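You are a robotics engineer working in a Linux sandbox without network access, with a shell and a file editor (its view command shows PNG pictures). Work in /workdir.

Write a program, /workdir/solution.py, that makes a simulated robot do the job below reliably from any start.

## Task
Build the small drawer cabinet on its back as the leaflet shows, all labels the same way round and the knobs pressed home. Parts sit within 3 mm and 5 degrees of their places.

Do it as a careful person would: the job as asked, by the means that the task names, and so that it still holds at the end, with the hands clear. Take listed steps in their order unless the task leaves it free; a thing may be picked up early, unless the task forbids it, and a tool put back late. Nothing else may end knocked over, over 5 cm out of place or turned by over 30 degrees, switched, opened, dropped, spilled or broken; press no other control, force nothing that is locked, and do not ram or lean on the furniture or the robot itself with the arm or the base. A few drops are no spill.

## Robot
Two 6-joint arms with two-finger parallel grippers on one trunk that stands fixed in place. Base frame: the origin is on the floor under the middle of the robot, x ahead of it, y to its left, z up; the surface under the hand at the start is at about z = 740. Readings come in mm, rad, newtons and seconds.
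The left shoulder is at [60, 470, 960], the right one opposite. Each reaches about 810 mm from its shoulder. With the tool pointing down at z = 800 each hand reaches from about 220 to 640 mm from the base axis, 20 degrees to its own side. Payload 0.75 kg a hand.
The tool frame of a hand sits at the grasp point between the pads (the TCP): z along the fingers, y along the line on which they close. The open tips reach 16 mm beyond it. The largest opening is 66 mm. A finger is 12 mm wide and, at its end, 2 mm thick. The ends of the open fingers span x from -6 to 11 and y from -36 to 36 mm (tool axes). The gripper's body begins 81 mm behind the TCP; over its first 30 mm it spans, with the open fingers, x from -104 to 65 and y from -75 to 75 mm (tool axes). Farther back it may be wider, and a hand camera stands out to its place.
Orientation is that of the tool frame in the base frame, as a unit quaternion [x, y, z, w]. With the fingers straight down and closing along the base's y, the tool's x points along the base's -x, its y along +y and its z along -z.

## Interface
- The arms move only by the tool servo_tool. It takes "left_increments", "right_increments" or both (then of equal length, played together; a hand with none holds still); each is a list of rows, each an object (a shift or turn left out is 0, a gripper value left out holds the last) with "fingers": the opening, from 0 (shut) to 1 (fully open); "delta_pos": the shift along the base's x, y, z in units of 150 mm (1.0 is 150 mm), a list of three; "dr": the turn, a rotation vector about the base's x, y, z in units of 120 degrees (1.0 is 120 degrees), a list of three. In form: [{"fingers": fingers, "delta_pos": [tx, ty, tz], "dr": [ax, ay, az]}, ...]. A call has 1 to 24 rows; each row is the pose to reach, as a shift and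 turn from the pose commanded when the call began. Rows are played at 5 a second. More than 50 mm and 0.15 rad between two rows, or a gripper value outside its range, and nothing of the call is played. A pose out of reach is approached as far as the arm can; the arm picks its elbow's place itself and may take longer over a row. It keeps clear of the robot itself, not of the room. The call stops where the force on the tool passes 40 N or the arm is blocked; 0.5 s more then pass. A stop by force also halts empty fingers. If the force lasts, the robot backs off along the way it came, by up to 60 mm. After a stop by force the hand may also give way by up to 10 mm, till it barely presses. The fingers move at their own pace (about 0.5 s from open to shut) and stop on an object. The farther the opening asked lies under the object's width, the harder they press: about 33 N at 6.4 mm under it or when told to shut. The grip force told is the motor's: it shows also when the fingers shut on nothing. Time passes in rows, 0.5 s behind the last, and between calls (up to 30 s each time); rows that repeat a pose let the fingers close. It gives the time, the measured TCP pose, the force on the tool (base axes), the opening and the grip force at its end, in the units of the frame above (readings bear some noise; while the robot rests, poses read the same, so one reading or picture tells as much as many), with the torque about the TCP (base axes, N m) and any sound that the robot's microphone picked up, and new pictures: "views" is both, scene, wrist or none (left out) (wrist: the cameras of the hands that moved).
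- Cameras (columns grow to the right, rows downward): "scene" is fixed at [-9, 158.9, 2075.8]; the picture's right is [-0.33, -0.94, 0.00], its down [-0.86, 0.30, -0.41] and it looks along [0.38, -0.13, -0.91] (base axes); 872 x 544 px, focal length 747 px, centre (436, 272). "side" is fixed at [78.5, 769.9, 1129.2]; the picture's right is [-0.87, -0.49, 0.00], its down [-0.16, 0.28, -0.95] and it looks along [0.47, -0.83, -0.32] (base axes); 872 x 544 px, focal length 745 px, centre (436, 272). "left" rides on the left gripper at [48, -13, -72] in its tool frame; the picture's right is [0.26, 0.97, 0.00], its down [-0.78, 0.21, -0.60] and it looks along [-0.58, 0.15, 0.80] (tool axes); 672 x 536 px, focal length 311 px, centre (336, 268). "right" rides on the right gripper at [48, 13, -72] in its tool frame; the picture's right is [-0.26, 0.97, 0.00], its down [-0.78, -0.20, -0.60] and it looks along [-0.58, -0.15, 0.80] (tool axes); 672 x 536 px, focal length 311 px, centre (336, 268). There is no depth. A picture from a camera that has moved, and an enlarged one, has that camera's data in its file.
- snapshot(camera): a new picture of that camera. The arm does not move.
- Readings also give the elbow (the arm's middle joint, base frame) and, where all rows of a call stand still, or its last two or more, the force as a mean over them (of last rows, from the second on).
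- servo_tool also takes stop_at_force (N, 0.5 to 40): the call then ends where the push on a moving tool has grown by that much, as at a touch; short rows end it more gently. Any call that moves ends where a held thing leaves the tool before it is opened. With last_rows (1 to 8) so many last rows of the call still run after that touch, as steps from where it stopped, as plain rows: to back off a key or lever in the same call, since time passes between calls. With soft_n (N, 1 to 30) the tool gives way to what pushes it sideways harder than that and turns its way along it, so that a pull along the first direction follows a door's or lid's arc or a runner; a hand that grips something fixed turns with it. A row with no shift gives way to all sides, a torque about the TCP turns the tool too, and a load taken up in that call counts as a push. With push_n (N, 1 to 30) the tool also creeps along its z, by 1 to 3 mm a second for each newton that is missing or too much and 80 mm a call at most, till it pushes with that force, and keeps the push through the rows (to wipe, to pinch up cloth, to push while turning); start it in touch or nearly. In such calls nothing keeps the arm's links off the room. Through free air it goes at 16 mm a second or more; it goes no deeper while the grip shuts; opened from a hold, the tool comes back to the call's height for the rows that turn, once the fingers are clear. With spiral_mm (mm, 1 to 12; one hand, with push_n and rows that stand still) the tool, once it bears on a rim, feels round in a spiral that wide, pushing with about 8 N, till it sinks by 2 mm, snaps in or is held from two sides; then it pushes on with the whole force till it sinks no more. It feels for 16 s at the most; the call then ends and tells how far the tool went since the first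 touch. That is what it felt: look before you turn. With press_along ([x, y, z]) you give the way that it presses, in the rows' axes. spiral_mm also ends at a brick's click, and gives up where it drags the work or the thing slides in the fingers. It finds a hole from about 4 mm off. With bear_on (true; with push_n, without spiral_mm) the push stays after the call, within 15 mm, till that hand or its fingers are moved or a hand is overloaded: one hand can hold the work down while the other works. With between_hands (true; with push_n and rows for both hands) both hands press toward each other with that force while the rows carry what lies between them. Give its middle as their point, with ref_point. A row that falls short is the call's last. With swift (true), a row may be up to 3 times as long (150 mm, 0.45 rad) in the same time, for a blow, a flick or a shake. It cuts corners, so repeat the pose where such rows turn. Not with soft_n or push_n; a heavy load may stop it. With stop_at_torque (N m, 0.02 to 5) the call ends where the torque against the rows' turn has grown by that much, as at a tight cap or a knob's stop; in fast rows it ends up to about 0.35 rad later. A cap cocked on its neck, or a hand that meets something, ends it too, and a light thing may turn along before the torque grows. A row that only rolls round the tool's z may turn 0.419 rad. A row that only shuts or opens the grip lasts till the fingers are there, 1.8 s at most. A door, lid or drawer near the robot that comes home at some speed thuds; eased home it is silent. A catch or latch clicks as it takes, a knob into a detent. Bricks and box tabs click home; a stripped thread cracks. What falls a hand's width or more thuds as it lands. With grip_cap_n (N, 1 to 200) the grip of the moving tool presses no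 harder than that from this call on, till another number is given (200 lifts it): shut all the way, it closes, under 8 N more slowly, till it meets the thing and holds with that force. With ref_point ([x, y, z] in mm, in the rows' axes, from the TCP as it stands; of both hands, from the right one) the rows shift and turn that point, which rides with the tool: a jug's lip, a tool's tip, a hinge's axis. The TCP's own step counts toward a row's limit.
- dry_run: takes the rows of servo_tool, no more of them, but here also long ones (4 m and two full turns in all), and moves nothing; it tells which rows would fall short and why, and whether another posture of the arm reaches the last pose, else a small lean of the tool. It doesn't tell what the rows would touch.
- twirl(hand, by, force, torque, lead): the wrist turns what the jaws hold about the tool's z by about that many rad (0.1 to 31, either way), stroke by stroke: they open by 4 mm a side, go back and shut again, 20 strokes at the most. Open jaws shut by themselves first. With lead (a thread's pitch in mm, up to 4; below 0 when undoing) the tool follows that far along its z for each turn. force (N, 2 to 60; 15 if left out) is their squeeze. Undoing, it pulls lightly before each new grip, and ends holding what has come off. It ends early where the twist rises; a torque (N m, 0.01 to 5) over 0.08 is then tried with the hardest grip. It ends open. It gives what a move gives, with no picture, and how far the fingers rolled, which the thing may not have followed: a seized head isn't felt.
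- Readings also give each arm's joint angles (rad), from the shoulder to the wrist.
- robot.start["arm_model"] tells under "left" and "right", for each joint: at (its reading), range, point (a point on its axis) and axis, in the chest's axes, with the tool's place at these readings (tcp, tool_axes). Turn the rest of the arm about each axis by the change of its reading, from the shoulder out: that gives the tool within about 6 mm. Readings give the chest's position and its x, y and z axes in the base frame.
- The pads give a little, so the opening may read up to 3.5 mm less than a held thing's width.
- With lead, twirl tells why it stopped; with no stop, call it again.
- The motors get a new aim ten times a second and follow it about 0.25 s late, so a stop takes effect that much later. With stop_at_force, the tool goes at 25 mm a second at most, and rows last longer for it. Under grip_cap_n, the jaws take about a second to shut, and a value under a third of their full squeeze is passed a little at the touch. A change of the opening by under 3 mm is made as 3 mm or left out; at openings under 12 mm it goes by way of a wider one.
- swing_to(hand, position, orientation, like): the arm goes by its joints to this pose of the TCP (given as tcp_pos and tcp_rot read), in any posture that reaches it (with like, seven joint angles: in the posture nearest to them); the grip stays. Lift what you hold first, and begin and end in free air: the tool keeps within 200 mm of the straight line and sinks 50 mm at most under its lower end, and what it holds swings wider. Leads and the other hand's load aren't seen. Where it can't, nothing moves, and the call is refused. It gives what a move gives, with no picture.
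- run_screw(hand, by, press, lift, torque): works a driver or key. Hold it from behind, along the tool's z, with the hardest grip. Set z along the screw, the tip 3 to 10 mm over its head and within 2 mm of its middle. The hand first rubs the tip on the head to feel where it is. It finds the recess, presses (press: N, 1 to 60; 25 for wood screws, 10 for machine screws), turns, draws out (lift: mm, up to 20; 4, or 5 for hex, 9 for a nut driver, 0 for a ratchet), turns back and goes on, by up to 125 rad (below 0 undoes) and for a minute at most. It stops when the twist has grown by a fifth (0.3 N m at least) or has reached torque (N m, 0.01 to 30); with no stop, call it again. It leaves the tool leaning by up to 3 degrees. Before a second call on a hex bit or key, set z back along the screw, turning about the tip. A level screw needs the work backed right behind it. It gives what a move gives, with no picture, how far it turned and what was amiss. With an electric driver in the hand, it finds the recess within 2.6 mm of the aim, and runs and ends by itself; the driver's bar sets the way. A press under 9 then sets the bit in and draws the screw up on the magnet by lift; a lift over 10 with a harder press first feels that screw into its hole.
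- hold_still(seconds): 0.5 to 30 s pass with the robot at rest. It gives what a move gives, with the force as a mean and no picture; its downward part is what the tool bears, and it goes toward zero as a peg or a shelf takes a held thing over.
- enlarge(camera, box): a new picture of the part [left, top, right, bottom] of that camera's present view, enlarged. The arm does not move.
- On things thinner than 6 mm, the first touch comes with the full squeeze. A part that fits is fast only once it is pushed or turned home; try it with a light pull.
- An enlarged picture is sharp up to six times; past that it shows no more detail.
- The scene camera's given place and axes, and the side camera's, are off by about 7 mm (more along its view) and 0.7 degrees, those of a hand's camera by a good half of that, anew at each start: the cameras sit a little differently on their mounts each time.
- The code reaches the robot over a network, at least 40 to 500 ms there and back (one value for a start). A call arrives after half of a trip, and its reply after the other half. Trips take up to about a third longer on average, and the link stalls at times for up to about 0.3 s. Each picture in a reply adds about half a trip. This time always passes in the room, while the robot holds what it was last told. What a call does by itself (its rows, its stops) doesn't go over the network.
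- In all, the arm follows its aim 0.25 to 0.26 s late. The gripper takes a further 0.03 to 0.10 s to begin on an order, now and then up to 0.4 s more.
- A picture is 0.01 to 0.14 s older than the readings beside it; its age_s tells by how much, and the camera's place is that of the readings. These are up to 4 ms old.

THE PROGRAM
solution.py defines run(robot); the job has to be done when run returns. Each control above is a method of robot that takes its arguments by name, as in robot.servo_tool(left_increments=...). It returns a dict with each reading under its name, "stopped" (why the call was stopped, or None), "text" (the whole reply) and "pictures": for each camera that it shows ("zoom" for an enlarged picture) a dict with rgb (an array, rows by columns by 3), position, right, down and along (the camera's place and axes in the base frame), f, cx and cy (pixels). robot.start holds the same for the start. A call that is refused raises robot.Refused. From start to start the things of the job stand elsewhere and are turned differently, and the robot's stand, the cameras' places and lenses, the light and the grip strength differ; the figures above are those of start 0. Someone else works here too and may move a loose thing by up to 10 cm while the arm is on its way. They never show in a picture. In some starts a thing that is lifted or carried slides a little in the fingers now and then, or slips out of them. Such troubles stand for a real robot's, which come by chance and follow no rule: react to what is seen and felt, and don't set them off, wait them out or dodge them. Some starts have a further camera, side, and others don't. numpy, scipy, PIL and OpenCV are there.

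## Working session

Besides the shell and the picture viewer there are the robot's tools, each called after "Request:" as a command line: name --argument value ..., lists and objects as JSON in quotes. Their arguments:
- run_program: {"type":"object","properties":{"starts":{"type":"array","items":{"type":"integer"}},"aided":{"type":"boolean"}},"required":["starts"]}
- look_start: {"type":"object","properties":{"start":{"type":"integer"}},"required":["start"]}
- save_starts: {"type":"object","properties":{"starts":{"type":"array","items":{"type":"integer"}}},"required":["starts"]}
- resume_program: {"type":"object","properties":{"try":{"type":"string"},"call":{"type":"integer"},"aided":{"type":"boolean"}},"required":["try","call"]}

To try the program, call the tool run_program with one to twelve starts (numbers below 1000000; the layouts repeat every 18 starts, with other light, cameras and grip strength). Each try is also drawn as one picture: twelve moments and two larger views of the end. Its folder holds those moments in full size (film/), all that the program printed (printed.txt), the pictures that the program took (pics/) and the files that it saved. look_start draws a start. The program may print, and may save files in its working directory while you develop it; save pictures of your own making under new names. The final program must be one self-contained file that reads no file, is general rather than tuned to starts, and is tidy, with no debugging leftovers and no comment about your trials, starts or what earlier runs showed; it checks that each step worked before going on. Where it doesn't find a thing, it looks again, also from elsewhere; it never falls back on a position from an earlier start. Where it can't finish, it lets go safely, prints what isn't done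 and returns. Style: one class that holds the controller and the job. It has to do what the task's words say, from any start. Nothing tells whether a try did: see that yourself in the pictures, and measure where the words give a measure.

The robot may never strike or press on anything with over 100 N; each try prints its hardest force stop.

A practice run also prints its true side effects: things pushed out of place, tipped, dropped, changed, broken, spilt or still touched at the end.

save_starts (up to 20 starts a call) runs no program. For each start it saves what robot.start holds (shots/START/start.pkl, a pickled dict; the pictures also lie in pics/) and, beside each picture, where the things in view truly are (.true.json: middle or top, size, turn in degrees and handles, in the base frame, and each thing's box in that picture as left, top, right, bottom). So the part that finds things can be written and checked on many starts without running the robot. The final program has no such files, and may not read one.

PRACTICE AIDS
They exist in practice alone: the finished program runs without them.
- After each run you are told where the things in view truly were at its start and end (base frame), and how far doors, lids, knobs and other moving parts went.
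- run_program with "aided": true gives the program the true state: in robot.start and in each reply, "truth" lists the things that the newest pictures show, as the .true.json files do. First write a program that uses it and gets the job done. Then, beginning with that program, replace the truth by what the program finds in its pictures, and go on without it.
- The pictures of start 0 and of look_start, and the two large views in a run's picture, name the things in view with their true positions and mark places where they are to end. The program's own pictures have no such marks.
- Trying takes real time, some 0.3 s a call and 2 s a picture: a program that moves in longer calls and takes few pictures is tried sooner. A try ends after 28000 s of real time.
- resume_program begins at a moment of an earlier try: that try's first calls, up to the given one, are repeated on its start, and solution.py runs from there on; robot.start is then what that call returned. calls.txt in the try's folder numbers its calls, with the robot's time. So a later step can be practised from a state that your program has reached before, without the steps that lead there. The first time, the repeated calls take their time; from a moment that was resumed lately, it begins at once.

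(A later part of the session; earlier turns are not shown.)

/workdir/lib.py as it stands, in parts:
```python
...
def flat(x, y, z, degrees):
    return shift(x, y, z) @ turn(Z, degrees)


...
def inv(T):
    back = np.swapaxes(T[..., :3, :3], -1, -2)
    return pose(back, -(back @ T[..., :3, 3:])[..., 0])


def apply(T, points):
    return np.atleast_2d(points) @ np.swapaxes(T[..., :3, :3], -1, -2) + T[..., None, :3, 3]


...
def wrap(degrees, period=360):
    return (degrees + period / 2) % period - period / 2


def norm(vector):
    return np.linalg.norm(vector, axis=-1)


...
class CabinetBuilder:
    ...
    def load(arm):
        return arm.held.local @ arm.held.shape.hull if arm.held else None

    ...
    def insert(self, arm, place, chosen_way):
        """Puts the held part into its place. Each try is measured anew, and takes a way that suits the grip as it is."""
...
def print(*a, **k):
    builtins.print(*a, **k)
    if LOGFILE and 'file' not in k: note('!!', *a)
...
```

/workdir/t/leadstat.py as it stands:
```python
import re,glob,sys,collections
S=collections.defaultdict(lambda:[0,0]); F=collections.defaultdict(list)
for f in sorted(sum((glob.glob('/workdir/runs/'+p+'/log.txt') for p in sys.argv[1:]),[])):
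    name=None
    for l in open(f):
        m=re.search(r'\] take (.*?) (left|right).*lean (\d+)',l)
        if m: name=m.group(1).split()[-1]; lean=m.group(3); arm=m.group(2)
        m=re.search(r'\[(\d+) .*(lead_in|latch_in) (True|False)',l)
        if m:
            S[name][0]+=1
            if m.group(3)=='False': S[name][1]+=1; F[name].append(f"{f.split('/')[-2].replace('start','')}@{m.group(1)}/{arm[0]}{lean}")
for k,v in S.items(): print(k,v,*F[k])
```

Request:
run_program --starts '[31,38,39,40,51,37]' --aided true

```text
start 31: the program ran to its end; ended at 1452 s after 602 calls; force stops 0; side effects: none; picture: runs/062_start31/film.png
truly, at the start (base frame, mm): grooved back board middle [532.0, 3.0, 746.0], turned 8.0 degrees; housed side panel middle [489.0, 348.0, 796.0], turned -1.0 degrees; housed side panel middle [486.0, 204.0, 796.0], turned -1.0 degrees; slotted panel middle [487.0, 240.0, 792.0], turned -1.0 degrees; short upright middle [488.0, 312.0, 792.0], turned -1.0 degrees; plain panel middle [490.0, 384.0, 792.0], turned -1.0 degrees; plain panel middle [488.0, 276.0, 792.0], turned -1.0 degrees; plain panel middle [486.0, 168.0, 792.0], turned -1.0 degrees; red drawer box middle [665.0, -344.0, 763.0], turned -88.0 degrees; yellow drawer box middle [378.0, -95.0, 763.0], turned -180.0 degrees; green drawer box middle [424.0, -295.0, 796.0], turned 0.0 degrees; blue drawer box middle [545.0, -248.0, 796.0], turned 17.0 degrees; wide drawer box middle [485.0, -380.0, 796.0], turned 0.0 degrees; wooden knob middle [332.0, -195.0, 758.0], turned 90.0 degrees; wooden knob middle [332.0, -245.0, 758.0], turned 90.0 degrees; wooden knob middle [332.0, -295.0, 758.0], turned 90.0 degrees
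truly, at the end (base frame, mm): grooved back board middle [353.0, 31.0, 746.0], turned 79.0 degrees; housed side panel middle [335.0, -64.0, 792.0], turned -11.0 degrees; housed side panel middle [371.0, 125.0, 792.0], turned 169.0 degrees; slotted panel middle [379.0, 27.0, 796.0], turned -101.0 degrees; short upright middle [379.0, 27.0, 796.0], turned -11.0 degrees; plain panel middle [273.0, 46.0, 796.0], turned -101.0 degrees; plain panel middle [326.0, 36.0, 796.0], turned -101.0 degrees; plain panel middle [432.0, 16.0, 796.0], turned -101.0 degrees; red drawer box middle [665.0, -344.0, 763.0], turned -88.0 degrees; yellow drawer box middle [398.0, -26.0, 796.0], turned -101.0 degrees; green drawer box middle [361.0, 78.0, 796.0], turned -101.0 degrees; blue drawer box middle [344.0, -14.0, 796.0], turned -101.0 degrees; wide drawer box middle [299.0, 41.0, 796.0], turned -101.0 degrees; wooden knob middle [332.0, -195.0, 758.0], turned 90.0 degrees; wooden knob middle [332.0, -245.0, 758.0], turned 90.0 degrees; wooden knob middle [332.0, -295.0, 758.0], turned 90.0 degrees
Setback: the yellow drawer is not where it was.
Setback: no red drawer can be taken up.
Setback: no red drawer can be taken up.
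Setback: no red drawer can be taken up.
Setback: no red drawer can be taken up.
Setback: no red drawer can be taken up.
Setback: no red drawer can be taken up.
Stopped: too many setbacks in a row.
Not mounted: red drawer, knob, knob, knob, knob, knob
done 11 of 17; calls 602 cpu 161

start 38: the program ran to its end; ended at 2076 s after 804 calls; force stops 0; side effects: none; picture: runs/062_start38/film.png
truly, at the start (base frame, mm): grooved back board middle [475.0, -61.0, 746.0], turned -93.0 degrees; housed side panel middle [476.0, 298.0, 796.0], turned -5.0 degrees; housed side panel middle [463.0, 154.0, 796.0], turned -5.0 degrees; slotted panel middle [467.0, 190.0, 792.0], turned -5.0 degrees; short upright middle [473.0, 262.0, 792.0], turned -5.0 degrees; plain panel middle [480.0, 334.0, 792.0], turned -5.0 degrees; plain panel middle [470.0, 226.0, 792.0], turned -5.0 degrees; plain panel middle [460.0, 118.0, 792.0], turned -5.0 degrees; red drawer box middle [635.0, -341.0, 792.0], turned -159.0 degrees; yellow drawer box middle [424.0, -260.0, 796.0], turned -180.0 degrees; green drawer box middle [424.0, -345.0, 796.0], turned 0.0 degrees; blue drawer box middle [546.0, -260.0, 796.0], turned 0.0 degrees; wide drawer box middle [485.0, -430.0, 796.0], turned 0.0 degrees; wooden knob middle [302.0, -236.0, 752.0], turned 161.0 degrees; wooden knob middle [332.0, -295.0, 758.0], turned 90.0 degrees; wooden knob middle [332.0, -345.0, 758.0], turned 90.0 degrees
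truly, at the end (base frame, mm): grooved back board middle [308.0, -11.0, 746.0], turned -103.0 degrees; housed side panel middle [287.0, -105.0, 792.0], turned -13.0 degrees; housed side panel middle [329.0, 82.0, 792.0], turned 167.0 degrees; slotted panel middle [334.0, -18.0, 796.0], turned 77.0 degrees; short upright middle [334.0, -18.0, 796.0], turned 167.0 degrees; plain panel middle [229.0, 7.0, 796.0], turned -103.0 degrees; plain panel middle [281.0, -6.0, 796.0], turned -103.0 degrees; plain panel middle [387.0, -29.0, 796.0], turned -103.0 degrees; red drawer box middle [371.0, 22.0, 796.0], turned -103.0 degrees; yellow drawer box middle [351.0, -70.0, 796.0], turned -103.0 degrees; green drawer box middle [318.0, 34.0, 796.0], turned -102.0 degrees; blue drawer box middle [297.0, -58.0, 796.0], turned -103.0 degrees; wide drawer box middle [255.0, 1.0, 796.0], turned -103.0 degrees; wooden knob middle [351.0, -70.0, 846.0], turned -48.0 degrees; wooden knob middle [255.0, 1.0, 846.0], turned -87.0 degrees; wooden knob middle [318.0, 34.0, 846.0], turned -87.0 degrees
Setback: the fingers missed the blue drawer.
done 17 of 17; calls 804 cpu 127

start 39: the program ran to its end; ended at 1729 s after 685 calls; force stops 0; side effects: none; picture: runs/062_start39/film.png
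truly, at the start (base frame, mm): grooved back board middle [396.0, 12.0, 746.0], turned -86.0 degrees; housed side panel middle [429.0, 348.0, 796.0], turned 3.0 degrees; housed side panel middle [437.0, 205.0, 796.0], turned 3.0 degrees; slotted panel middle [435.0, 241.0, 792.0], turned 3.0 degrees; short upright middle [431.0, 312.0, 792.0], turned 3.0 degrees; plain panel middle [427.0, 384.0, 792.0], turned 3.0 degrees; plain panel middle [433.0, 276.0, 792.0], turned 3.0 degrees; plain panel middle [439.0, 169.0, 792.0], turned 3.0 degrees; red drawer box middle [496.0, -295.0, 796.0], turned 0.0 degrees; yellow drawer box middle [356.0, -193.0, 796.0], turned -100.0 degrees; green drawer box middle [374.0, -295.0, 796.0], turned 0.0 degrees; blue drawer box middle [513.0, -227.0, 796.0], turned 179.0 degrees; wide drawer box middle [439.0, -411.0, 796.0], turned 137.0 degrees; wooden knob middle [282.0, -195.0, 758.0], turned 90.0 degrees; wooden knob middle [282.0, -245.0, 758.0], turned 90.0 degrees; wooden knob middle [282.0, -295.0, 758.0], turned 90.0 degrees
truly, at the end (base frame, mm): grooved back board middle [318.0, 15.0, 746.0], turned -98.0 degrees; housed side panel middle [331.0, 110.0, 792.0], turned 172.0 degrees; housed side panel middle [304.0, -79.0, 792.0], turned -8.0 degrees; slotted panel middle [344.0, 11.0, 796.0], turned 82.0 degrees; short upright middle [344.0, 11.0, 796.0], turned -8.0 degrees; plain panel middle [237.0, 27.0, 796.0], turned -98.0 degrees; plain panel middle [291.0, 19.0, 796.0], turned 82.0 degrees; plain panel middle [398.0, 5.0, 796.0], turned -98.0 degrees; red drawer box middle [377.0, 54.0, 796.0], turned -98.0 degrees; yellow drawer box middle [364.0, -39.0, 796.0], turned -98.0 degrees; green drawer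 box middle [324.0, 63.0, 796.0], turned -98.0 degrees; blue drawer box middle [310.0, -32.0, 796.0], turned -98.0 degrees; wide drawer box middle [263.0, 22.0, 796.0], turned -98.0 degrees; wooden knob middle [263.0, 22.0, 846.0], turned -171.0 degrees; wooden knob middle [324.0, 63.0, 846.0], turned -37.0 degrees; wooden knob middle [310.0, -32.0, 846.0], turned -66.0 degrees
done 17 of 17; calls 685 cpu 79

start 40: the program ran to its end; ended at 1968 s after 804 calls; force stops 0; side effects: none; picture: runs/062_start40/film.png
truly, at the start (base frame, mm): grooved back board middle [458.0, -2.0, 746.0], turned -80.0 degrees; housed side panel middle [470.0, 347.0, 796.0], turned 0.0 degrees; housed side panel middle [470.0, 203.0, 796.0], turned 0.0 degrees; slotted panel middle [470.0, 239.0, 792.0], turned 0.0 degrees; short upright middle [470.0, 311.0, 792.0], turned 0.0 degrees; plain panel middle [470.0, 383.0, 792.0], turned 0.0 degrees; plain panel middle [470.0, 275.0, 792.0], turned 0.0 degrees; plain panel middle [470.0, 167.0, 792.0], turned 0.0 degrees; red drawer box middle [649.0, -315.0, 791.0], turned 23.0 degrees; yellow drawer box middle [377.0, -175.0, 796.0], turned -5.0 degrees; green drawer box middle [409.0, -270.0, 796.0], turned -103.0 degrees; blue drawer box middle [550.0, -213.0, 796.0], turned -2.0 degrees; wide drawer box middle [528.0, -402.0, 796.0], turned -103.0 degrees; wooden knob middle [301.0, -187.0, 748.0], turned -171.0 degrees; wooden knob middle [335.0, -240.0, 758.0], turned 88.0 degrees; wooden knob middle [333.0, -290.0, 758.0], turned 88.0 degrees
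truly, at the end (base frame, mm): grooved back board middle [362.0, 16.0, 746.0], turned -99.0 degrees; housed side panel middle [348.0, -79.0, 792.0], turned -9.0 degrees; housed side panel middle [377.0, 110.0, 792.0], turned 171.0 degrees; slotted panel middle [389.0, 11.0, 796.0], turned -99.0 degrees; short upright middle [389.0, 12.0, 796.0], turned -9.0 degrees; plain panel middle [282.0, 28.0, 796.0], turned -99.0 degrees; plain panel middle [336.0, 20.0, 796.0], turned 81.0 degrees; plain panel middle [443.0, 4.0, 796.0], turned -99.0 degrees; red drawer box middle [424.0, 55.0, 796.0], turned -99.0 degrees; yellow drawer box middle [409.0, -39.0, 796.0], turned -99.0 degrees; green drawer box middle [370.0, 63.0, 796.0], turned -99.0 degrees; blue drawer box middle [356.0, -31.0, 796.0], turned -99.0 degrees; wide drawer box middle [309.0, 23.0, 796.0], turned -99.0 degrees; wooden knob middle [409.0, -39.0, 846.0], turned -81.0 degrees; wooden knob middle [370.0, 63.0, 846.0], turned 68.0 degrees; wooden knob middle [309.0, 23.0, 846.0], turned -163.0 degrees
Setback: the blue drawer is not where it was.
done 17 of 17; calls 804 cpu 129

start 51: the program ran to its end; ended at 2013 s after 802 calls; force stops 0; side effects: none; picture: runs/062_start51/film.png
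truly, at the start (base frame, mm): grooved back board middle [490.0, 3.0, 746.0], turned -5.0 degrees; housed side panel middle [466.0, 346.0, 796.0], turned 1.0 degrees; housed side panel middle [470.0, 203.0, 796.0], turned 1.0 degrees; slotted panel middle [469.0, 239.0, 792.0], turned 1.0 degrees; short upright middle [467.0, 311.0, 792.0], turned 1.0 degrees; plain panel middle [465.0, 382.0, 792.0], turned 1.0 degrees; plain panel middle [468.0, 275.0, 792.0], turned 1.0 degrees; plain panel middle [471.0, 167.0, 792.0], turned 1.0 degrees; red drawer box middle [546.0, -295.0, 796.0], turned 0.0 degrees; yellow drawer box middle [436.0, -195.0, 796.0], turned 68.0 degrees; green drawer box middle [424.0, -295.0, 796.0], turned 0.0 degrees; blue drawer box middle [546.0, -210.0, 796.0], turned 0.0 degrees; wide drawer box middle [503.0, -409.0, 796.0], turned 161.0 degrees; wooden knob middle [332.0, -195.0, 758.0], turned 90.0 degrees; wooden knob middle [301.0, -303.0, 753.0], turned 175.0 degrees; wooden knob middle [332.0, -295.0, 758.0], turned 90.0 degrees
truly, at the end (base frame, mm): grooved back board middle [350.0, 21.0, 746.0], turned 78.0 degrees; housed side panel middle [370.0, 114.0, 792.0], turned 168.0 degrees; housed side panel middle [330.0, -73.0, 792.0], turned -12.0 degrees; slotted panel middle [376.0, 15.0, 796.0], turned -102.0 degrees; short upright middle [376.0, 14.0, 796.0], turned -12.0 degrees; plain panel middle [429.0, 3.0, 796.0], turned 78.0 degrees; plain panel middle [324.0, 27.0, 796.0], turned 78.0 degrees; plain panel middle [271.0, 38.0, 796.0], turned 78.0 degrees; red drawer box middle [412.0, 55.0, 796.0], turned -102.0 degrees; yellow drawer box middle [393.0, -37.0, 796.0], turned -102.0 degrees; green drawer box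 middle [359.0, 66.0, 796.0], turned -102.0 degrees; blue drawer box middle [339.0, -26.0, 796.0], turned -102.0 degrees; wide drawer box middle [297.0, 32.0, 796.0], turned -102.0 degrees; wooden knob middle [359.0, 66.0, 846.0], turned -130.0 degrees; wooden knob middle [393.0, -37.0, 846.0], turned -29.0 degrees; wooden knob middle [297.0, 32.0, 846.0], turned -72.0 degrees
Setback: no way to slide the board.
done 17 of 17; calls 802 cpu 135

start 37: the program ran to its end; ended at 1960 s after 862 calls; force stops 0; side effects: none; picture: runs/062_start37/film.png
truly, at the start (base frame, mm): grooved back board middle [434.0, -117.0, 746.0], turned -1.0 degrees; housed side panel middle [441.0, 247.0, 796.0], turned -6.0 degrees; housed side panel middle [426.0, 104.0, 796.0], turned -6.0 degrees; slotted panel middle [430.0, 140.0, 792.0], turned -6.0 degrees; short upright middle [437.0, 211.0, 792.0], turned -6.0 degrees; plain panel middle [444.0, 283.0, 792.0], turned -6.0 degrees; plain panel middle [433.0, 175.0, 792.0], turned -6.0 degrees; plain panel middle [423.0, 68.0, 792.0], turned -6.0 degrees; red drawer box middle [493.0, -405.0, 796.0], turned -4.0 degrees; yellow drawer box middle [378.0, -311.0, 796.0], turned 176.0 degrees; green drawer box middle [372.0, -396.0, 796.0], turned -4.0 degrees; blue drawer box middle [509.0, -315.0, 796.0], turned 80.0 degrees; wide drawer box middle [426.0, -485.0, 796.0], turned -4.0 degrees; wooden knob middle [287.0, -289.0, 758.0], turned 86.0 degrees; wooden knob middle [284.0, -339.0, 758.0], turned 86.0 degrees; wooden knob middle [280.0, -389.0, 758.0], turned 86.0 degrees
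truly, at the end (base frame, mm): grooved back board middle [342.0, -58.0, 746.0], turned -11.0 degrees; housed side panel middle [438.0, -76.0, 792.0], turned 79.0 degrees; housed side panel middle [247.0, -40.0, 792.0], turned -101.0 degrees; slotted panel middle [348.0, -31.0, 796.0], turned -11.0 degrees; short upright middle [347.0, -31.0, 796.0], turned -101.0 degrees; plain panel middle [358.0, 22.0, 796.0], turned 169.0 degrees; plain panel middle [337.0, -84.0, 796.0], turned -11.0 degrees; plain panel middle [327.0, -137.0, 796.0], turned 169.0 degrees; red drawer box middle [306.0, 6.0, 796.0], turned -11.0 degrees; yellow drawer box middle [398.0, -13.0, 796.0], turned -11.0 degrees; green drawer box middle [297.0, -48.0, 796.0], turned -11.0 degrees; blue drawer box middle [388.0, -66.0, 796.0], turned -11.0 degrees; wide drawer box middle [332.0, -111.0, 796.0], turned -11.0 degrees; wooden knob middle [332.0, -111.0, 846.0], turned 94.0 degrees; wooden knob middle [297.0, -48.0, 846.0], turned -77.0 degrees; wooden knob middle [388.0, -66.0, 846.0], turned -46.0 degrees
Setback: the side does not sit in its place.
Setback: the cabinet is not where it was.
The side does not seem to sit in its place.
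done 17 of 17; calls 862 cpu 137
```

```bash
cd /workdir; cat t/lg.py; cat t/sides.py; grep -n "" runs/062_start37/log.txt | sed -n 1,75p | cut -c1-200
```

```text
import sys,pickle,numpy as np
np.set_printoptions(precision=1,suppress=True,linewidth=200)
run,a,b=sys.argv[1],int(sys.argv[2]),int(sys.argv[3]); last={}
for e in pickle.load(open(f'/workdir/runs/{run}/log.pkl','rb')):
    r=e.get('r',{}); ch=[]
    for k,t in enumerate(r.get('truth') or []):
        c=np.array(t['centre']); L=last.setdefault(t['name'],[])
        if not any(np.linalg.norm(c-o)<2 for o in L): L.append(c); ch.append(f"{t['name'][:9]}{c.round()}/{t.get('turn',t.get('turn_deg',''))}")
    if a<=e['n']<=b:
        m=e.get('m'); s=''
        if m: n=m['arm']; s=f"{n[0]} {np.array(r[n+'_tcp_pos'])} F{np.array(r[n+'_contact_force']).round()} o{r[n+'_opening']} lag{((m['sent']-m['read'])*1000).round()}"
        print(e['n'],e['name'][:5],round(r.get('clock',0)),s,*ch)
import sys; sys.path.insert(0,'/workdir')
from lib import *
for f in sorted(glob.glob('/workdir/runs/0[345]*/log.pkl')):
    log=pickle.load(open(f,'rb')); Ts=[e['r']['truth'] for e in log if e.get('r',{}).get('truth')]
    txt=open(os.path.dirname(f)+'/printed.txt').read()
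    if 'done 17' not in txt: continue
    out=[]
    for T in Ts[-3:]:
        b=next((t for t in T if 'board' in t['name']),None)
        if not b: continue
        B=inv(flat(*b['centre'][:2],752,b['yaw']))
        out.append([(apply(B,np.array(t['centre']))[0][0].round(1),t['tilt']) for t in T if 'side' in t['name']])
    print(f.split('/')[-2],*[f'{x}/{t}' for x,t in out[-1]] if out else '')
1:[50 t=145] calibrated 16 [True, True] [ 432. -113.  740.] -0.0
2:[50 t=145] CK cal
3:[71 t=185] loose: blu(510,-311,1.0) red(494,-401,1.0) gre(372,-393,1.0) yel(378,-307,1.0) wid(428,-483,1.0) kno(273,-487,1.0) kno(277,-437,1.0) kno(280,-387,1.0) kno(283,-336,1.0) kno(287,-287,1.0)
4:[71 t=185] CK board
5:[71 t=185] take board right merit 1.6 lean 15 [ 432. -113.  740.] for -
6:[74 t=222]   refit board True 1.0 [ 0.2  0.6 -0.4 -0.   0.   0. ]
7:[78 t=228]   taken: open 10.4 moved [ 1.9  0.3 -2.2 -0.2 -0.4 -0. ]
8:[87 t=247] board False [320. -58. 740.] -10.0 site [322. -58. 740.] -10.0
9:[87 t=247] CK board
10:[87 t=247] board True [320. -58. 740.] -10.0 site [322. -58. 740.] -10.0
11:[87 t=247] CK 0 done
12:[87 t=247] take side left merit 1.1 lean 20 [436. 251. 748.] for [96.  0.  4.]
13:[90 t=255]   refit side True 0.74 [-1.3 -0.3 -0.1 -0.2  0.2 -0.1]
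14:[93 t=262]   taken: open 8.1 moved [-1.5 -0.1 -0.3 -0.2  0.2 -0.2]
15:[106 t=289]   watch: board [-0.5 -0.  -0.  -0.   0.   0. ] held [ 1.5  0.2  1.4 -0.5 -0.1  0.1] 0.86 1311
16:[114 t=308]   lead_in True [ 1.3 -2.6  0.2 -0.3 -0.3  0.1]
17:[118 t=314]   misplaced 1.3 0.87 339 [ 0.4 -1.2  0.8 -0.5  0.1  0.2]
18:[118 t=314] CK 1 done
19:[118 t=314] take side left merit 2.0 lean 5 [423. 107. 748.] for [-96.   0.   4.]
20:[120 t=319]   refit side True 0.88 [-1.6  1.1 -0.9  0.5  0.  -0.1]
21:[124 t=326]   taken: open 8.1 moved [-1.7  1.5 -1.1  0.6  0.  -0.2]
22:[137 t=356]   watch: board [-4.3 -0.   0.1  0.   0.   0. ] held [ 2.7 -6.8 -0.2 -0.3 -0.3  0.2] 0.92 1157
23:[145 t=376]   lead_in True [ 0.5  1.4  0.4  0.  -0.1  0.2]
24:[150 t=386]   misplaced 8.6 0.97 314 [ 2.9  6.4  2.7 -0.4 -1.1  0.2]
25:[157 t=395]   misplaced 5.6 0.66 1250 [ 2.2  3.9 -2.7  0.  -0.6 -0.1]
26:!! Setback: the side does not sit in its place.
27:[157 t=395] CK RECOVER
28:[168 t=409]   find_panel 0.95 [229. -41. 744.] 0.0
29:[168 t=409] CK 1 done
30:[168 t=409] take side right merit 2.3 lean 0 [229. -41. 744.] for [-96.   0.   4.]
31:[171 t=419]   refit side True 0.92 [-0.7  0.  -0.1 -0.  -0.   0. ]
32:[174 t=425]   taken: open 8.1 moved [-0.5 -0.6 -0.2 -0.2 -0.   0.1]
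33:[185 t=443]   watch: board [ 0.3  0.  -0.3  0.   0.   0.2] held [-0.8  0.9  0.6  0.2  0.1 -0.1] 0.86 1206
34:[193 t=462]   lead_in True [-1.   0.4  2.  -0.   0.4  0.1]
35:[197 t=467]   misplaced 0.5 0.93 151 [ 0.1 -0.   0.   0.  -0.3  0.1]
36:[197 t=467] CK 2 done
37:[197 t=467] take plain panel right merit 0.1 lean 40 [420.  71. 748.] for [  0. -81.  12.]
38:[201 t=480]   refit plain panel True 0.87 [-1.2  1.  -1.   0.2 -0.1 -0.1]
39:[204 t=485]   taken: open 4.9 moved [-0.8  2.3 -0.9  0.2 -0.1 -0. ]
40:[217 t=515]   watch: board [-0.   0.1  0.1 -0.  -0.  -0.1] held [-0.7  0.8 -0.1  0.2  0.5 -0.1] 0.97 766
41:[231 t=572]   latch_in True [-0.1 -0.5  0.6 -0.2 -0.1 -0.3]
42:[235 t=578]   misplaced 3.3 0.95 159 [ 0.7  0.  -2.4 -0.1 -0.6 -0.1]
43:[241 t=585]   misplaced 3.3 0.95 596 [ 1.2 -0.6 -1.9 -0.5 -0.8 -0.1]
44:[241 t=585] CK 3 done
45:[241 t=585] take plain panel left merit 2.2 lean 5 [439. 286. 748.] for [ 0. 81. 12.]
46:[244 t=593]   refit plain panel True 1.0 [-0.3  0.7 -0.1  0.2 -0.  -0. ]
47:[248 t=600]   taken: open 4.9 moved [-0.4  0.6 -0.3  0.1 -0.   0.1]
48:[260 t=625]   watch: board [ 0.   1.  -0.5 -0.1 -0.  -0. ] held [ 0.8 -1.1 -0.1 -0.1  0.1 -0. ] 0.84 751
49:[276 t=685]   latch_in True [ 0.5 -0.5  0.   0.1  0.  -0.1]
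50:[280 t=690]   misplaced 1.4 0.95 130 [ 0.1  0.3 -1.  -0.1 -0.2 -0.1]
51:[280 t=690] CK 4 done
52:[280 t=690] take plain panel left merit 1.3 lean 20 [430. 179. 748.] for [  0. -27.  12.]
53:[282 t=693]   refit plain panel True 0.99 [-0.9  1.4 -0.   0.2 -0.   0. ]
54:[285 t=699]   taken: open 4.9 moved [-0.5  0.5 -0.2 -0.  -0.  -0.1]
55:[296 t=716]   watch: board [-0.3  0.2  0.6  0.   0.   0.1] held [-0.4  1.1  0.3  0.1  0.1  0.1] 0.96 779
56:[311 t=779]   latch_in True [ 0.9 -1.1  1.3 -0.2 -0.1  0. ]
57:[315 t=784]   misplaced 1.1 0.91 127 [ 0.3 -0.4 -0.4  0.1  0.2 -0.1]
58:[315 t=784] CK 5 done
59:[315 t=784] take slotted panel left merit 2.1 lean 10 [426. 143. 748.] for [ 0. 27. 12.]
60:[317 t=788]   refit slotted panel True 0.96 [-0.8  1.  -0.1  0.2  0.  -0. ]
61:[320 t=794]   taken: open 4.9 moved [-0.1  0.9 -0.1  0.  -0.2 -0. ]
62:[331 t=810]   watch: board [ 0.  -0.4 -0.6  0.1 -0.1  0.2] held [-1.1  0.9 -0.4  0.1  0.2  0.2] 0.88 969
63:[347 t=871]   latch_in True [-0.2 -0.1  1.6 -0.  -0.2 -0. ]
64:[351 t=877]   misplaced 0.9 0.95 230 [ 0.7 -0.2  0.4  0.1  0.  -0. ]
65:[351 t=877] CK 6 done
66:[351 t=877] take upright left merit 1.7 lean 10 [432. 215. 748.] for [ 0. 27. 12.]
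67:[353 t=881]   refit upright True 0.84 [ 2.   1.7  0.2  0.2  0.  -0.1]
68:[356 t=888]   taken: open 4.9 moved [ 1.8  1.5 -0.3 -0.   0.1  0. ]
69:[368 t=914]   watch: board [ 0.4 -0.6  0.5  0.  -0.1 -0.1] held [-2.6 -0.3  0.8  0.3 -0.  -0. ] 0.88 716
70:[382 t=947]   lead_in True [ 1.1 -0.5  0.9 -0.3 -0.6 -0.1]
71:[386 t=952]   misplaced 1.7 0.96 103 [-0.4  0.1 -1.5 -0.1  0.1  0. ]
72:[386 t=952] CK 7 done
73:[386 t=952] take blue drawer right merit 1.9 lean 1 [ 510. -311.  752.] for [47.  0. 12.]
74:[388 t=958]   refit drawer True 0.99 [ 0.   0.2  0.3  0.  -0.1 -0. ]
75:[391 t=964]   taken: open 46.7 moved [-0.2  0.8  0.   0.2  0.  -0.1]
```

```bash
cd /workdir && tail -60 runs/062_start37/log.txt | cut -c1-200; python t/leadstat.py '062*'
```

```text
[623 t=1493] take knob right merit 1.8 lean 15 [ 282. -337.  746.] for [-47.   0.  94.]
[626 t=1500]   refit knob True 0.67 [0.4 0.4 0.  0.  0.  0. ]
[629 t=1506]   taken: open 16.5 moved [ 0.   0.1 -0.3 -0.1  0.1  0. ]
[641 t=1526]   watch: board [-5.8  0.1 -0.4 -0.  -0.  -0. ] held [ 2.1 -0.2  1.1 -0.6 -0.  -0. ] 0.66 214
[652 t=1550]   lead_in True [-0.3 -1.8  1.4 -0.5  0.2 -0.1]
[654 t=1555]   press from [-45.9  -0.2 118. ] to [-45.9  -0.2 118. ]
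[659 t=1562]   pressing [297. -46. 875.] right lean 0.0 board [ 0.6  0.5  0.8 -0.  -0.2  0.1]
[663 t=1569]   press True
[663 t=1569] CK 14 done
[663 t=1569] take knob right merit 1.6 lean 15 [ 279. -388.  746.] for [47.  0. 94.]
[665 t=1573]   refit knob True 0.86 [1.1 1.1 0.  0.  0.  0. ]
[668 t=1579]   taken: open 16.5 moved [ 0.4  1.  -0.7 -0.2  0.1 30.2]
[681 t=1605]   watch: board [ 0.6  0.2  0.3 -0.1  0.3 -0.2] held [ 1.3  0.1  2.  -0.4 -4.   0.1] 0.79 215
[692 t=1632]   lead_in True [ 0.3 -1.1  1.5 -0.1  0.2 -0. ]
[694 t=1637]   press from [ 47.3  -0.5 117.9] to [ 47.3  -0.5 117.9]
[699 t=1644]   pressing [388. -66. 876.] right lean 0.0 board [ 0.6  1.4  1.4  0.1 -0.  -0.1]
[703 t=1653]   press True
[703 t=1653] CK 15 done
[703 t=1653] take knob right merit 1.3 lean 30 [ 274. -437.  746.] for [-47.  54.  94.]
[705 t=1658]   refit knob True 0.79 [ 0.6 -1.2  0.   0.   0.   0. ]
[709 t=1664]   taken: open 16.5 moved [ 0.2 -1.3 -0.2 -0.1  0.   0.2]
[721 t=1686]   watch: board [-0.6 -0.2 -3.5 -0.2 -0.1  0.2] held [ 0.7  0.8  0.7  2.2 -1.4  0. ] 0.84 201
[732 t=1714]   lead_in True [ 0.1 -0.4  1.3 -0.4 -0.1 -0.1]
[734 t=1718]   press from [-48.2  53.5 118.3] to [-48.2  53.5 118.3]
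[739 t=1726]   pressing [300.   9. 875.] right lean 0.0 board [-0.2 -1.2  1.3  0.1 -0.1  0. ]
[743 t=1735]   press True
[743 t=1735] CK 16 done
[743 t=1735] take knob right merit 1.3 lean 30 [ 272. -487.  746.] for [47. 54. 94.]
[746 t=1741]   refit knob True 0.8 [-0.9 -1.   0.   0.   0.   0. ]
[750 t=1748]   taken: open 16.5 moved [-1.3 -1.5 -0.1  0.2  0.   0.1]
[763 t=1773]   watch: board [-0.  -0.1  0.4 -0.1  0.1  0. ] held [ 0.7  0.   0.3  0.1 -0.7  0. ] 0.75 228
[773 t=1801]   lead_in True [ 0.2 -0.8  1.4  0.   0.1  0.1]
[775 t=1805]   press from [ 46.9  54.4 116.9] to [ 46.9  54.4 116.9]
[781 t=1814]   pressing [396. -11. 873.] right lean 0.0 board [ 0.  -0.6 -0.7 -0.7 -0.3 -0.1]
[787 t=1826]   press True
[787 t=1826] CK check
[796 t=1840]   press from [98.8 -0.  99.9] to [ 95.5  -0.  100. ]
[801 t=1850]   pressing [439. -71. 858.] right lean 0.0 board [ 0.  -0.7  1.4  0.  -0.  -0. ]
[804 t=1857] CK check
[814 t=1876]   press from [98.9  0.  99.9] to [ 95.5  -0.  100. ]
[820 t=1888]   pressing [437. -69. 858.] left lean 22.0 board [-0.  -0.6  0.   0.1  0.   0. ]
[823 t=1896] CK check
[834 t=1912]   press from [99.3  0.  99.9] to [ 95.5  -0.  100. ]
[842 t=1923]   pressing [437. -69. 858.] left lean 22.0 board [-0.3 -0.1  0.1  0.1  0.   0. ]
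[845 t=1930] CK check
[854 t=1941]   misplaced 0.5 0.82 521 [-0.   0.3 -0.1  0.2  0.2 -0.1]
[854 t=1941]   misplaced 2.1 0.95 550 [-0.2 -0.8 -0.   0.6 -0.2  0.1]
[854 t=1941]   misplaced 0.8 0.94 321 [ 0.1  0.1 -0.3 -0.1  0.2 -0.1]
[854 t=1941]   misplaced 0.3 0.99 395 [-0.3 -0.1 -0.1 -0.1  0.1 -0.1]
[854 t=1941]   misplaced 1.1 1.0 192 [-0.8  0.2 -0.3  0.  -0.2  0. ]
[854 t=1941]   misplaced 3.9 0.88 561 [-0.2 -3.3 -0.2  0.3  0.2  0.1]
[860 t=1952]   misplaced 5.2 0.79 607 [-0.4 -0.5 -5.   0.3  0.1  0.1]
!! The side does not seem to sit in its place.
[860 t=1952]   misplaced 1.3 0.99 266 [-0.9 -0.1 -0.4  0.  -0.1  0.2]
[860 t=1952]   misplaced 0.6 0.99 389 [ 0.   0.6  0.   0.3 -0.2 -0.3]
[860 t=1952]   misplaced 0.6 0.94 370 [ 0.2  0.2 -0.   0.1  0.2  0. ]
[860 t=1952]   misplaced 1.5 0.93 402 [-0.  -0.9 -1.  -0.1  0.1 -0.1]
[860 t=1952]   misplaced 1.5 0.82 366 [ 1.2  0.8 -0.4 -0.2 -0.2 -0.1]
[860 t=1952]   misplaced 0.7 1.0 292 [-1.   0.4 -0.2  0.2  0.4  0.1]
!! done 17 of 17; calls 862 cpu 137
side [13, 0]
panel [25, 1] 062_51@222/l15
upright [6, 0]
drawer [30, 1] 062_37@487/r0
knob [26, 1] 062_40@610/r15
```

```bash
cd /workdir && cat > t/sidehist.py <<'EOF'
import sys; sys.path.insert(0,'/workdir')
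from lib import *
log=pickle.load(open(f'/workdir/runs/{sys.argv[1]}/log.pkl','rb')); last=None
for e in log:
    T=e.get('r',{}).get('truth')
    if not T: continue
    b=next((t for t in T if 'board' in t['name']),None)
    if not b: continue
    B=inv(flat(*b['centre'][:2],752,b['yaw']))
    row=sorted((tuple(apply(B,np.array(t['centre']))[0].round(1)),t['tilt'],round(float(wrap(t['yaw']-b['yaw']-90,180)),1)) for t in T if 'side' in t['name'] and norm(apply(B,np.array(t['centre']))[0])<120)
    key=np.array([r[0] for r in row]).ravel()
    if last is None or len(key)!=len(last) or len(key) and abs(key-last).max()>0.35:
        print(e['n'],b['centre'],b['yaw'],b['tilt'],' | '.join(f"{np.array(r[0])} t{r[1]} y{r[2]}" for r in row)); last=key
EOF
python t/sidehist.py 062_start37
```

```text
1 [434.0, -117.0, 746.0] -1.0 0 
97 [323.0, -60.0, 746.0] -10.0 0 [83.2  0.5 79. ] t15 y-2.0
98 [323.0, -60.0, 746.0] -10.0 0 [85.2  0.8 64. ] t14 y-1.0
102 [323.0, -60.0, 746.0] -10.0 0 [85.2  0.8 63. ] t14 y-1.0
103 [323.0, -60.0, 746.0] -10.0 0 [84.2  0.6 63. ] t14 y-1.0
104 [323.0, -60.0, 746.0] -10.0 0 [84.2  0.6 62. ] t14 y-1.0
107 [323.0, -60.0, 746.0] -10.0 0 [84.2  0.6 67. ] t14 y-1.0
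108 [323.0, -60.0, 746.0] -10.0 0 [86.5 -1.  59. ] t14 y-1.0
109 [323.0, -60.0, 746.0] -10.0 0 [85.7 -2.2 58. ] t14 y-1.0
110 [323.0, -60.0, 746.0] -10.0 0 [86.8 -3.  52. ] t15 y-1.0
111 [322.0, -60.0, 746.0] -10.0 0 [82.7  3.4 49. ] t15 y-1.0
112 [323.0, -59.0, 746.0] -10.0 0 [95.   2.5 45. ] t3 y0.0
113 [325.0, -59.0, 746.0] -10.0 0 [95.5 -0.4 40. ] t0 y0.0
114 [325.0, -59.0, 746.0] -10.0 0 [95.7 -1.4 40. ] t0 y0.0
128 [325.0, -59.0, 746.0] -10.0 0 [-88.9  -2.5  80. ] t15 y0.0 | [95.7 -1.4 40. ] t0 y0.0
129 [325.0, -59.0, 746.0] -10.0 0 [-88.7  -3.5  66. ] t15 y0.0 | [95.7 -1.4 40. ] t0 y0.0
131 [325.0, -59.0, 746.0] -10.0 0 [-88.7  -3.5  65. ] t15 y0.0 | [95.7 -1.4 40. ] t0 y0.0
134 [325.0, -59.0, 746.0] -10.0 0 [-90.9  -2.8  62. ] t15 y1.0 | [95.7 -1.4 40. ] t0 y0.0
138 [325.0, -59.0, 746.0] -10.0 0 [-93.   -2.2  67. ] t15 y1.0 | [95.7 -1.4 40. ] t0 y0.0
139 [325.0, -59.0, 746.0] -10.0 0 [-85.2  -0.8  59. ] t14 y1.0 | [95.7 -1.4 40. ] t0 y0.0
140 [325.0, -59.0, 746.0] -10.0 0 [-86.  -2.  59.] t14 y1.0 | [95.7 -1.4 40. ] t0 y0.0
141 [325.0, -59.0, 746.0] -10.0 0 [-86.8  -3.1  52. ] t14 y1.0 | [95.7 -1.4 40. ] t0 y0.0
142 [325.0, -59.0, 746.0] -10.0 0 [-82.7   2.7  49. ] t14 y1.0 | [95.7 -1.4 40. ] t0 y0.0
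143 [326.0, -59.0, 746.0] -11.0 0 [-95.1   1.9  48. ] t2 y1.0 | [95.5  1.2 40. ] t0 y0.0
144 [326.0, -59.0, 746.0] -11.0 0 [-95.5  -1.2  42. ] t1 y0.0 | [95.7  0.3 40. ] t0 y0.0
145 [326.0, -59.0, 746.0] -10.0 0 [-95.4  -0.6  41. ] t1 y0.0 | [95.7 -1.4 40. ] t0 y0.0
146 [326.0, -59.0, 746.0] -10.0 0 [-95.5   0.4  40. ] t0 y0.0 | [95.7 -1.4 40. ] t0 y0.0
174 [326.0, -59.0, 746.0] -10.0 0 [-96.5   0.2  40. ] t1 y0.0 | [95.7 -1.4 40. ] t0 y0.0
175 [325.0, -60.0, 746.0] -10.0 0 [96.5 -0.2 40. ] t0 y0.0
176 [325.0, -60.0, 746.0] -10.0 0 [-85.2  -0.8  80. ] t14 y0.0 | [96.5 -0.2 40. ] t0 y0.0
177 [325.0, -60.0, 746.0] -10.0 0 [-84.3   0.4  67. ] t14 y1.0 | [96.5 -0.2 40. ] t0 y0.0
179 [325.0, -60.0, 746.0] -10.0 0 [-84.3   0.4  66. ] t14 y1.0 | [96.5 -0.2 40. ] t0 y0.0
182 [325.0, -60.0, 746.0] -10.0 0 [-85.2  -0.8  65. ] t14 y1.0 | [96.5 -0.2 40. ] t0 y0.0
183 [325.0, -60.0, 746.0] -10.0 0 [-85.2  -0.8  64. ] t14 y1.0 | [96.5 -0.2 40. ] t0 y0.0
186 [325.0, -60.0, 746.0] -10.0 0 [-84.2  -0.6  71. ] t15 y1.0 | [96.5 -0.2 40. ] t0 y0.0
187 [325.0, -60.0, 746.0] -10.0 0 [-85.2  -0.8  60. ] t14 y1.0 | [96.5 -0.2 40. ] t0 y0.0
188 [325.0, -60.0, 746.0] -10.0 0 [-86.  -2.  58.] t15 y1.0 | [96.5 -0.2 40. ] t0 y0.0
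189 [325.0, -60.0, 746.0] -10.0 0 [-86.1  -1.   51. ] t15 y1.0 | [96.5 -0.2 40. ] t0 y0.0
190 [326.0, -60.0, 746.0] -10.0 0 [-82.7   2.7  49. ] t15 y1.0 | [95.5 -0.4 40. ] t0 y0.0
191 [326.0, -58.0, 746.0] -11.0 0 [-94.1   2.1  47. ] t2 y1.0 | [95.7  0.3 40. ] t0 y0.0
192 [326.0, -58.0, 746.0] -11.0 0 [-95.5  -1.2  42. ] t1 y0.0 | [95.7  0.3 40. ] t0 y0.0
193 [326.0, -59.0, 746.0] -10.0 0 [-95.4  -0.6  41. ] t1 y0.0 | [95.7 -1.4 40. ] t0 y0.0
194 [326.0, -59.0, 746.0] -10.0 0 [-95.5   0.4  40. ] t0 y0.0 | [95.7 -1.4 40. ] t0 y0.0
221 [326.0, -59.0, 746.0] -10.0 0 [-97.5   0.1  40. ] t2 y0.0 | [95.5 -0.4 40. ] t0 y0.0
222 [326.0, -59.0, 746.0] -10.0 0 [-95.4  -0.6  40. ] t0 y0.0 | [95.5 -0.4 40. ] t0 y0.0
223 [326.0, -59.0, 746.0] -10.0 0 [-96.5   0.2  40. ] t1 y0.0 | [94.7 -1.6 40. ] t1 y0.0
224 [326.0, -59.0, 746.0] -10.0 0 [-95.5   0.4  40. ] t0 y0.0 | [95.5 -0.4 40. ] t0 y0.0
228 [326.0, -59.0, 746.0] -10.0 0 [-95.5   0.4  40. ] t0 y0.0 | [94.7 -1.6 40. ] t0 y0.0
229 [326.0, -59.0, 746.0] -10.0 0 [-95.5   0.4  40. ] t0 y0.0 | [95.5 -0.4 40. ] t0 y0.0
230 [326.0, -59.0, 746.0] -10.0 0 [-95.5   0.4  40. ] t0 y0.0 | [95.7 -1.4 40. ] t0 y0.0
231 [326.0, -59.0, 746.0] -10.0 0 [-95.5   0.4  40. ] t0 y0.0 | [95.5 -0.4 40. ] t0 y0.0
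266 [326.0, -59.0, 746.0] -10.0 0 [-95.5   0.4  40. ] t0 y0.0 | [96.7 -1.2 40. ] t2 y0.0
267 [326.0, -59.0, 746.0] -10.0 0 [-95.5   0.4  40. ] t0 y0.0 | [95.5 -0.4 40. ] t0 y0.0
268 [326.0, -59.0, 746.0] -10.0 0 [-96.5   0.2  40. ] t1 y0.0 | [95.7 -1.4 40. ] t1 y0.0
270 [326.0, -59.0, 746.0] -10.0 0 [-96.5   0.2  40. ] t1 y0.0 | [95.5 -0.4 40. ] t0 y0.0
271 [326.0, -59.0, 746.0] -10.0 0 [-95.5   0.4  40. ] t0 y0.0 | [96.5 -0.2 40. ] t1 y0.0
272 [326.0, -59.0, 746.0] -10.0 0 [-95.5   0.4  40. ] t0 y0.0 | [95.5 -0.4 40. ] t0 y0.0
274 [326.0, -59.0, 746.0] -10.0 0 [-95.5   0.4  40. ] t0 y0.0 | [98.7 -0.9 40. ] t4 y0.0
275 [326.0, -59.0, 746.0] -10.0 0 [-95.5   0.4  40. ] t0 y0.0 | [95.5 -0.4 40. ] t0 y0.0
300 [326.0, -59.0, 746.0] -10.0 0 [-96.5   0.2  40. ] t1 y0.0 | [95.5 -0.4 40. ] t1 y0.0
302 [326.0, -59.0, 746.0] -10.0 0 [-95.5   0.4  41. ] t0 y0.0 | [95.5 -0.4 40. ] t0 y0.0
303 [326.0, -59.0, 746.0] -10.0 0 [-95.5   0.4  40. ] t0 y0.0 | [95.7 -1.4 40. ] t1 y0.0
304 [326.0, -59.0, 746.0] -10.0 0 [-95.5   0.4  40. ] t0 y0.0 | [95.5 -0.4 40. ] t0 y0.0
307 [326.0, -59.0, 746.0] -10.0 0 [-95.4  -0.6  40. ] t0 y0.0 | [96.7 -1.2 40. ] t1 y0.0
308 [326.0, -59.0, 746.0] -10.0 0 [-95.5   0.4  40. ] t0 y0.0 | [95.7 -1.4 40. ] t0 y0.0
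309 [326.0, -59.0, 746.0] -10.0 0 [-95.4  -0.6  40. ] t0 y0.0 | [96.5 -0.2 40. ] t1 y0.0
310 [326.0, -59.0, 746.0] -10.0 0 [-95.5   0.4  40. ] t0 y0.0 | [96.7 -1.2 40. ] t1 y0.0
311 [326.0, -59.0, 746.0] -10.0 0 [-95.4  -0.6  40. ] t0 y0.0 | [95.7 -1.4 40. ] t1 y0.0
336 [326.0, -59.0, 746.0] -10.0 0 [-95.4  -0.6  40. ] t0 y0.0 | [97.7 -1.1 40. ] t3 y0.0
337 [326.0, -59.0, 746.0] -10.0 0 [-95.5   0.4  40. ] t0 y0.0 | [97.7 -1.1 40. ] t3 y0.0
338 [326.0, -59.0, 746.0] -10.0 0 [-95.5   0.4  40. ] t0 y0.0 | [96.7 -1.2 40. ] t2 y0.0
340 [326.0, -59.0, 746.0] -10.0 0 [-96.3  -0.7  40. ] t1 y0.0 | [95.7 -1.4 40. ] t0 y0.0
341 [326.0, -59.0, 746.0] -10.0 0 [-95.4  -0.6  40. ] t0 y0.0 | [95.7 -1.4 40. ] t1 y0.0
342 [326.0, -60.0, 746.0] -10.0 0 [-95.5   0.4  40. ] t0 y0.0 | [95.5 -0.4 40. ] t0 y0.0
344 [326.0, -60.0, 746.0] -10.0 0 [-95.5   0.4  40. ] t0 y0.0 | [96.5 -0.2 40. ] t1 y0.0
345 [326.0, -60.0, 746.0] -10.0 0 [-95.5   0.4  40. ] t0 y0.0 | [95.5 -0.4 40. ] t0 y0.0
373 [326.0, -60.0, 746.0] -10.0 0 [-95.7   1.4  40. ] t0 y0.0 | [95.4  0.6 40. ] t0 y0.0
375 [326.0, -60.0, 746.0] -10.0 0 [-95.5   0.4  40. ] t0 y0.0 | [95.5 -0.4 40. ] t0 y0.0
379 [326.0, -60.0, 746.0] -10.0 0 [-96.5   0.2  40. ] t0 y0.0 | [95.5 -0.4 40. ] t0 y0.0
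405 [326.0, -60.0, 746.0] -10.0 0 [-96.5   0.2  40. ] t0 y0.0 | [96.5 -0.2 40. ] t2 y0.0
406 [326.0, -60.0, 746.0] -10.0 0 [-96.5   0.2  40. ] t0 y0.0 | [98.7 -0.9 40. ] t4 y0.0
407 [326.0, -60.0, 746.0] -10.0 0 [-96.5   0.2  40. ] t0 y0.0 | [95.5 -0.4 40. ] t0 y0.0
432 [326.0, -60.0, 746.0] -10.0 0 [-95.5   0.4  40. ] t0 y0.0 | [95.5 -0.4 40. ] t1 y0.0
433 [326.0, -60.0, 746.0] -10.0 0 [-96.5   0.2  40. ] t0 y0.0 | [95.5 -0.4 40. ] t0 y0.0
434 [326.0, -60.0, 746.0] -10.0 0 [-96.3  -0.7  40. ] t0 y0.0 | [95.5 -0.4 40. ] t0 y0.0
435 [326.0, -60.0, 746.0] -10.0 0 [-97.5   0.1  40. ] t1 y0.0 | [95.5 -0.4 40. ] t0 y0.0
436 [326.0, -60.0, 746.0] -10.0 0 [-96.5   0.2  40. ] t1 y0.0 | [95.5 -0.4 40. ] t0 y0.0
437 [326.0, -60.0, 746.0] -10.0 0 [-96.3  -0.7  40. ] t0 y0.0 | [95.5 -0.4 40. ] t0 y0.0
454 [326.0, -60.0, 746.0] -10.0 0 [-96.3  -0.7  40. ] t0 y0.0 | [97.7 -1.1 40. ] t3 y0.0
456 [326.0, -60.0, 746.0] -10.0 0 [-96.3  -0.7  41. ] t1 y0.0 | [96.7 -1.2 40. ] t3 y0.0
457 [326.0, -60.0, 746.0] -10.0 0 [-97.3  -0.9  41. ] t1 y0.0 | [97.7 -1.1 40. ] t3 y0.0
458 [326.0, -60.0, 746.0] -10.0 0 [-96.3  -0.7  40. ] t1 y0.0 | [97.7 -1.1 40. ] t3 y0.0
460 [326.0, -60.0, 746.0] -10.0 0 [-96.3  -0.7  40. ] t0 y0.0 | [96.7 -1.2 40. ] t2 y0.0
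484 [326.0, -60.0, 746.0] -10.0 0 [-96.3  -0.7  40. ] t1 y0.0 | [95.7 -1.4 40. ] t1 y0.0
486 [326.0, -60.0, 746.0] -10.0 0 [-95.5   0.4  40. ] t0 y0.0 | [95.5 -0.4 40. ] t1 y0.0
487 [342.0, -59.0, 746.0] -10.0 0 [-102.8    1.2   40. ] t9 y0.0 | [98.7 -0.9 40. ] t4 y0.0
488 [342.0, -59.0, 746.0] -11.0 0 [-98.7  -0.8  41. ] t5 y0.0 | [99.6  1.  40. ] t5 y0.0
489 [342.0, -58.0, 746.0] -11.0 0 [-97.9   0.3  40. ] t3 y0.0 | [98.7  0.8 40. ] t4 y0.0
535 [342.0, -58.0, 746.0] -11.0 0 [-97.9   0.3  40. ] t3 y0.0 | [97.7  0.6 40. ] t3 y0.0
573 [342.0, -58.0, 746.0] -11.0 0 [-96.9   0.5  40. ] t2 y0.0 | [97.7  0.6 40. ] t3 y0.0
574 [342.0, -58.0, 746.0] -11.0 0 [-97.9   0.3  40. ] t2 y0.0 | [97.7  0.6 40. ] t3 y0.0
575 [342.0, -58.0, 746.0] -11.0 0 [-97.7  -0.6  40. ] t4 y0.0 | [98.7  0.8 40. ] t4 y0.0
577 [342.0, -58.0, 746.0] -11.0 0 [-98.7  -0.8  40. ] t4 y0.0 | [98.7  0.8 40. ] t4 y0.0
604 [342.0, -58.0, 746.0] -11.0 0 [-98.7  -0.8  40. ] t4 y0.0 | [97.7  0.6 40. ] t4 y0.0
605 [342.0, -58.0, 746.0] -11.0 0 [-97.7  -0.6  40. ] t3 y0.0 | [97.7  0.6 40. ] t4 y0.0
650 [342.0, -58.0, 746.0] -11.0 0 [-96.7  -0.5  40. ] t2 y0.0 | [97.7  0.6 40. ] t3 y0.0
661 [342.0, -58.0, 746.0] -11.0 0 [-97.7  -0.6  40. ] t2 y0.0 | [97.7  0.6 40. ] t3 y0.0
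662 [342.0, -58.0, 746.0] -11.0 0 [-96.7  -0.5  40. ] t2 y0.0 | [97.7  0.6 40. ] t3 y0.0
```

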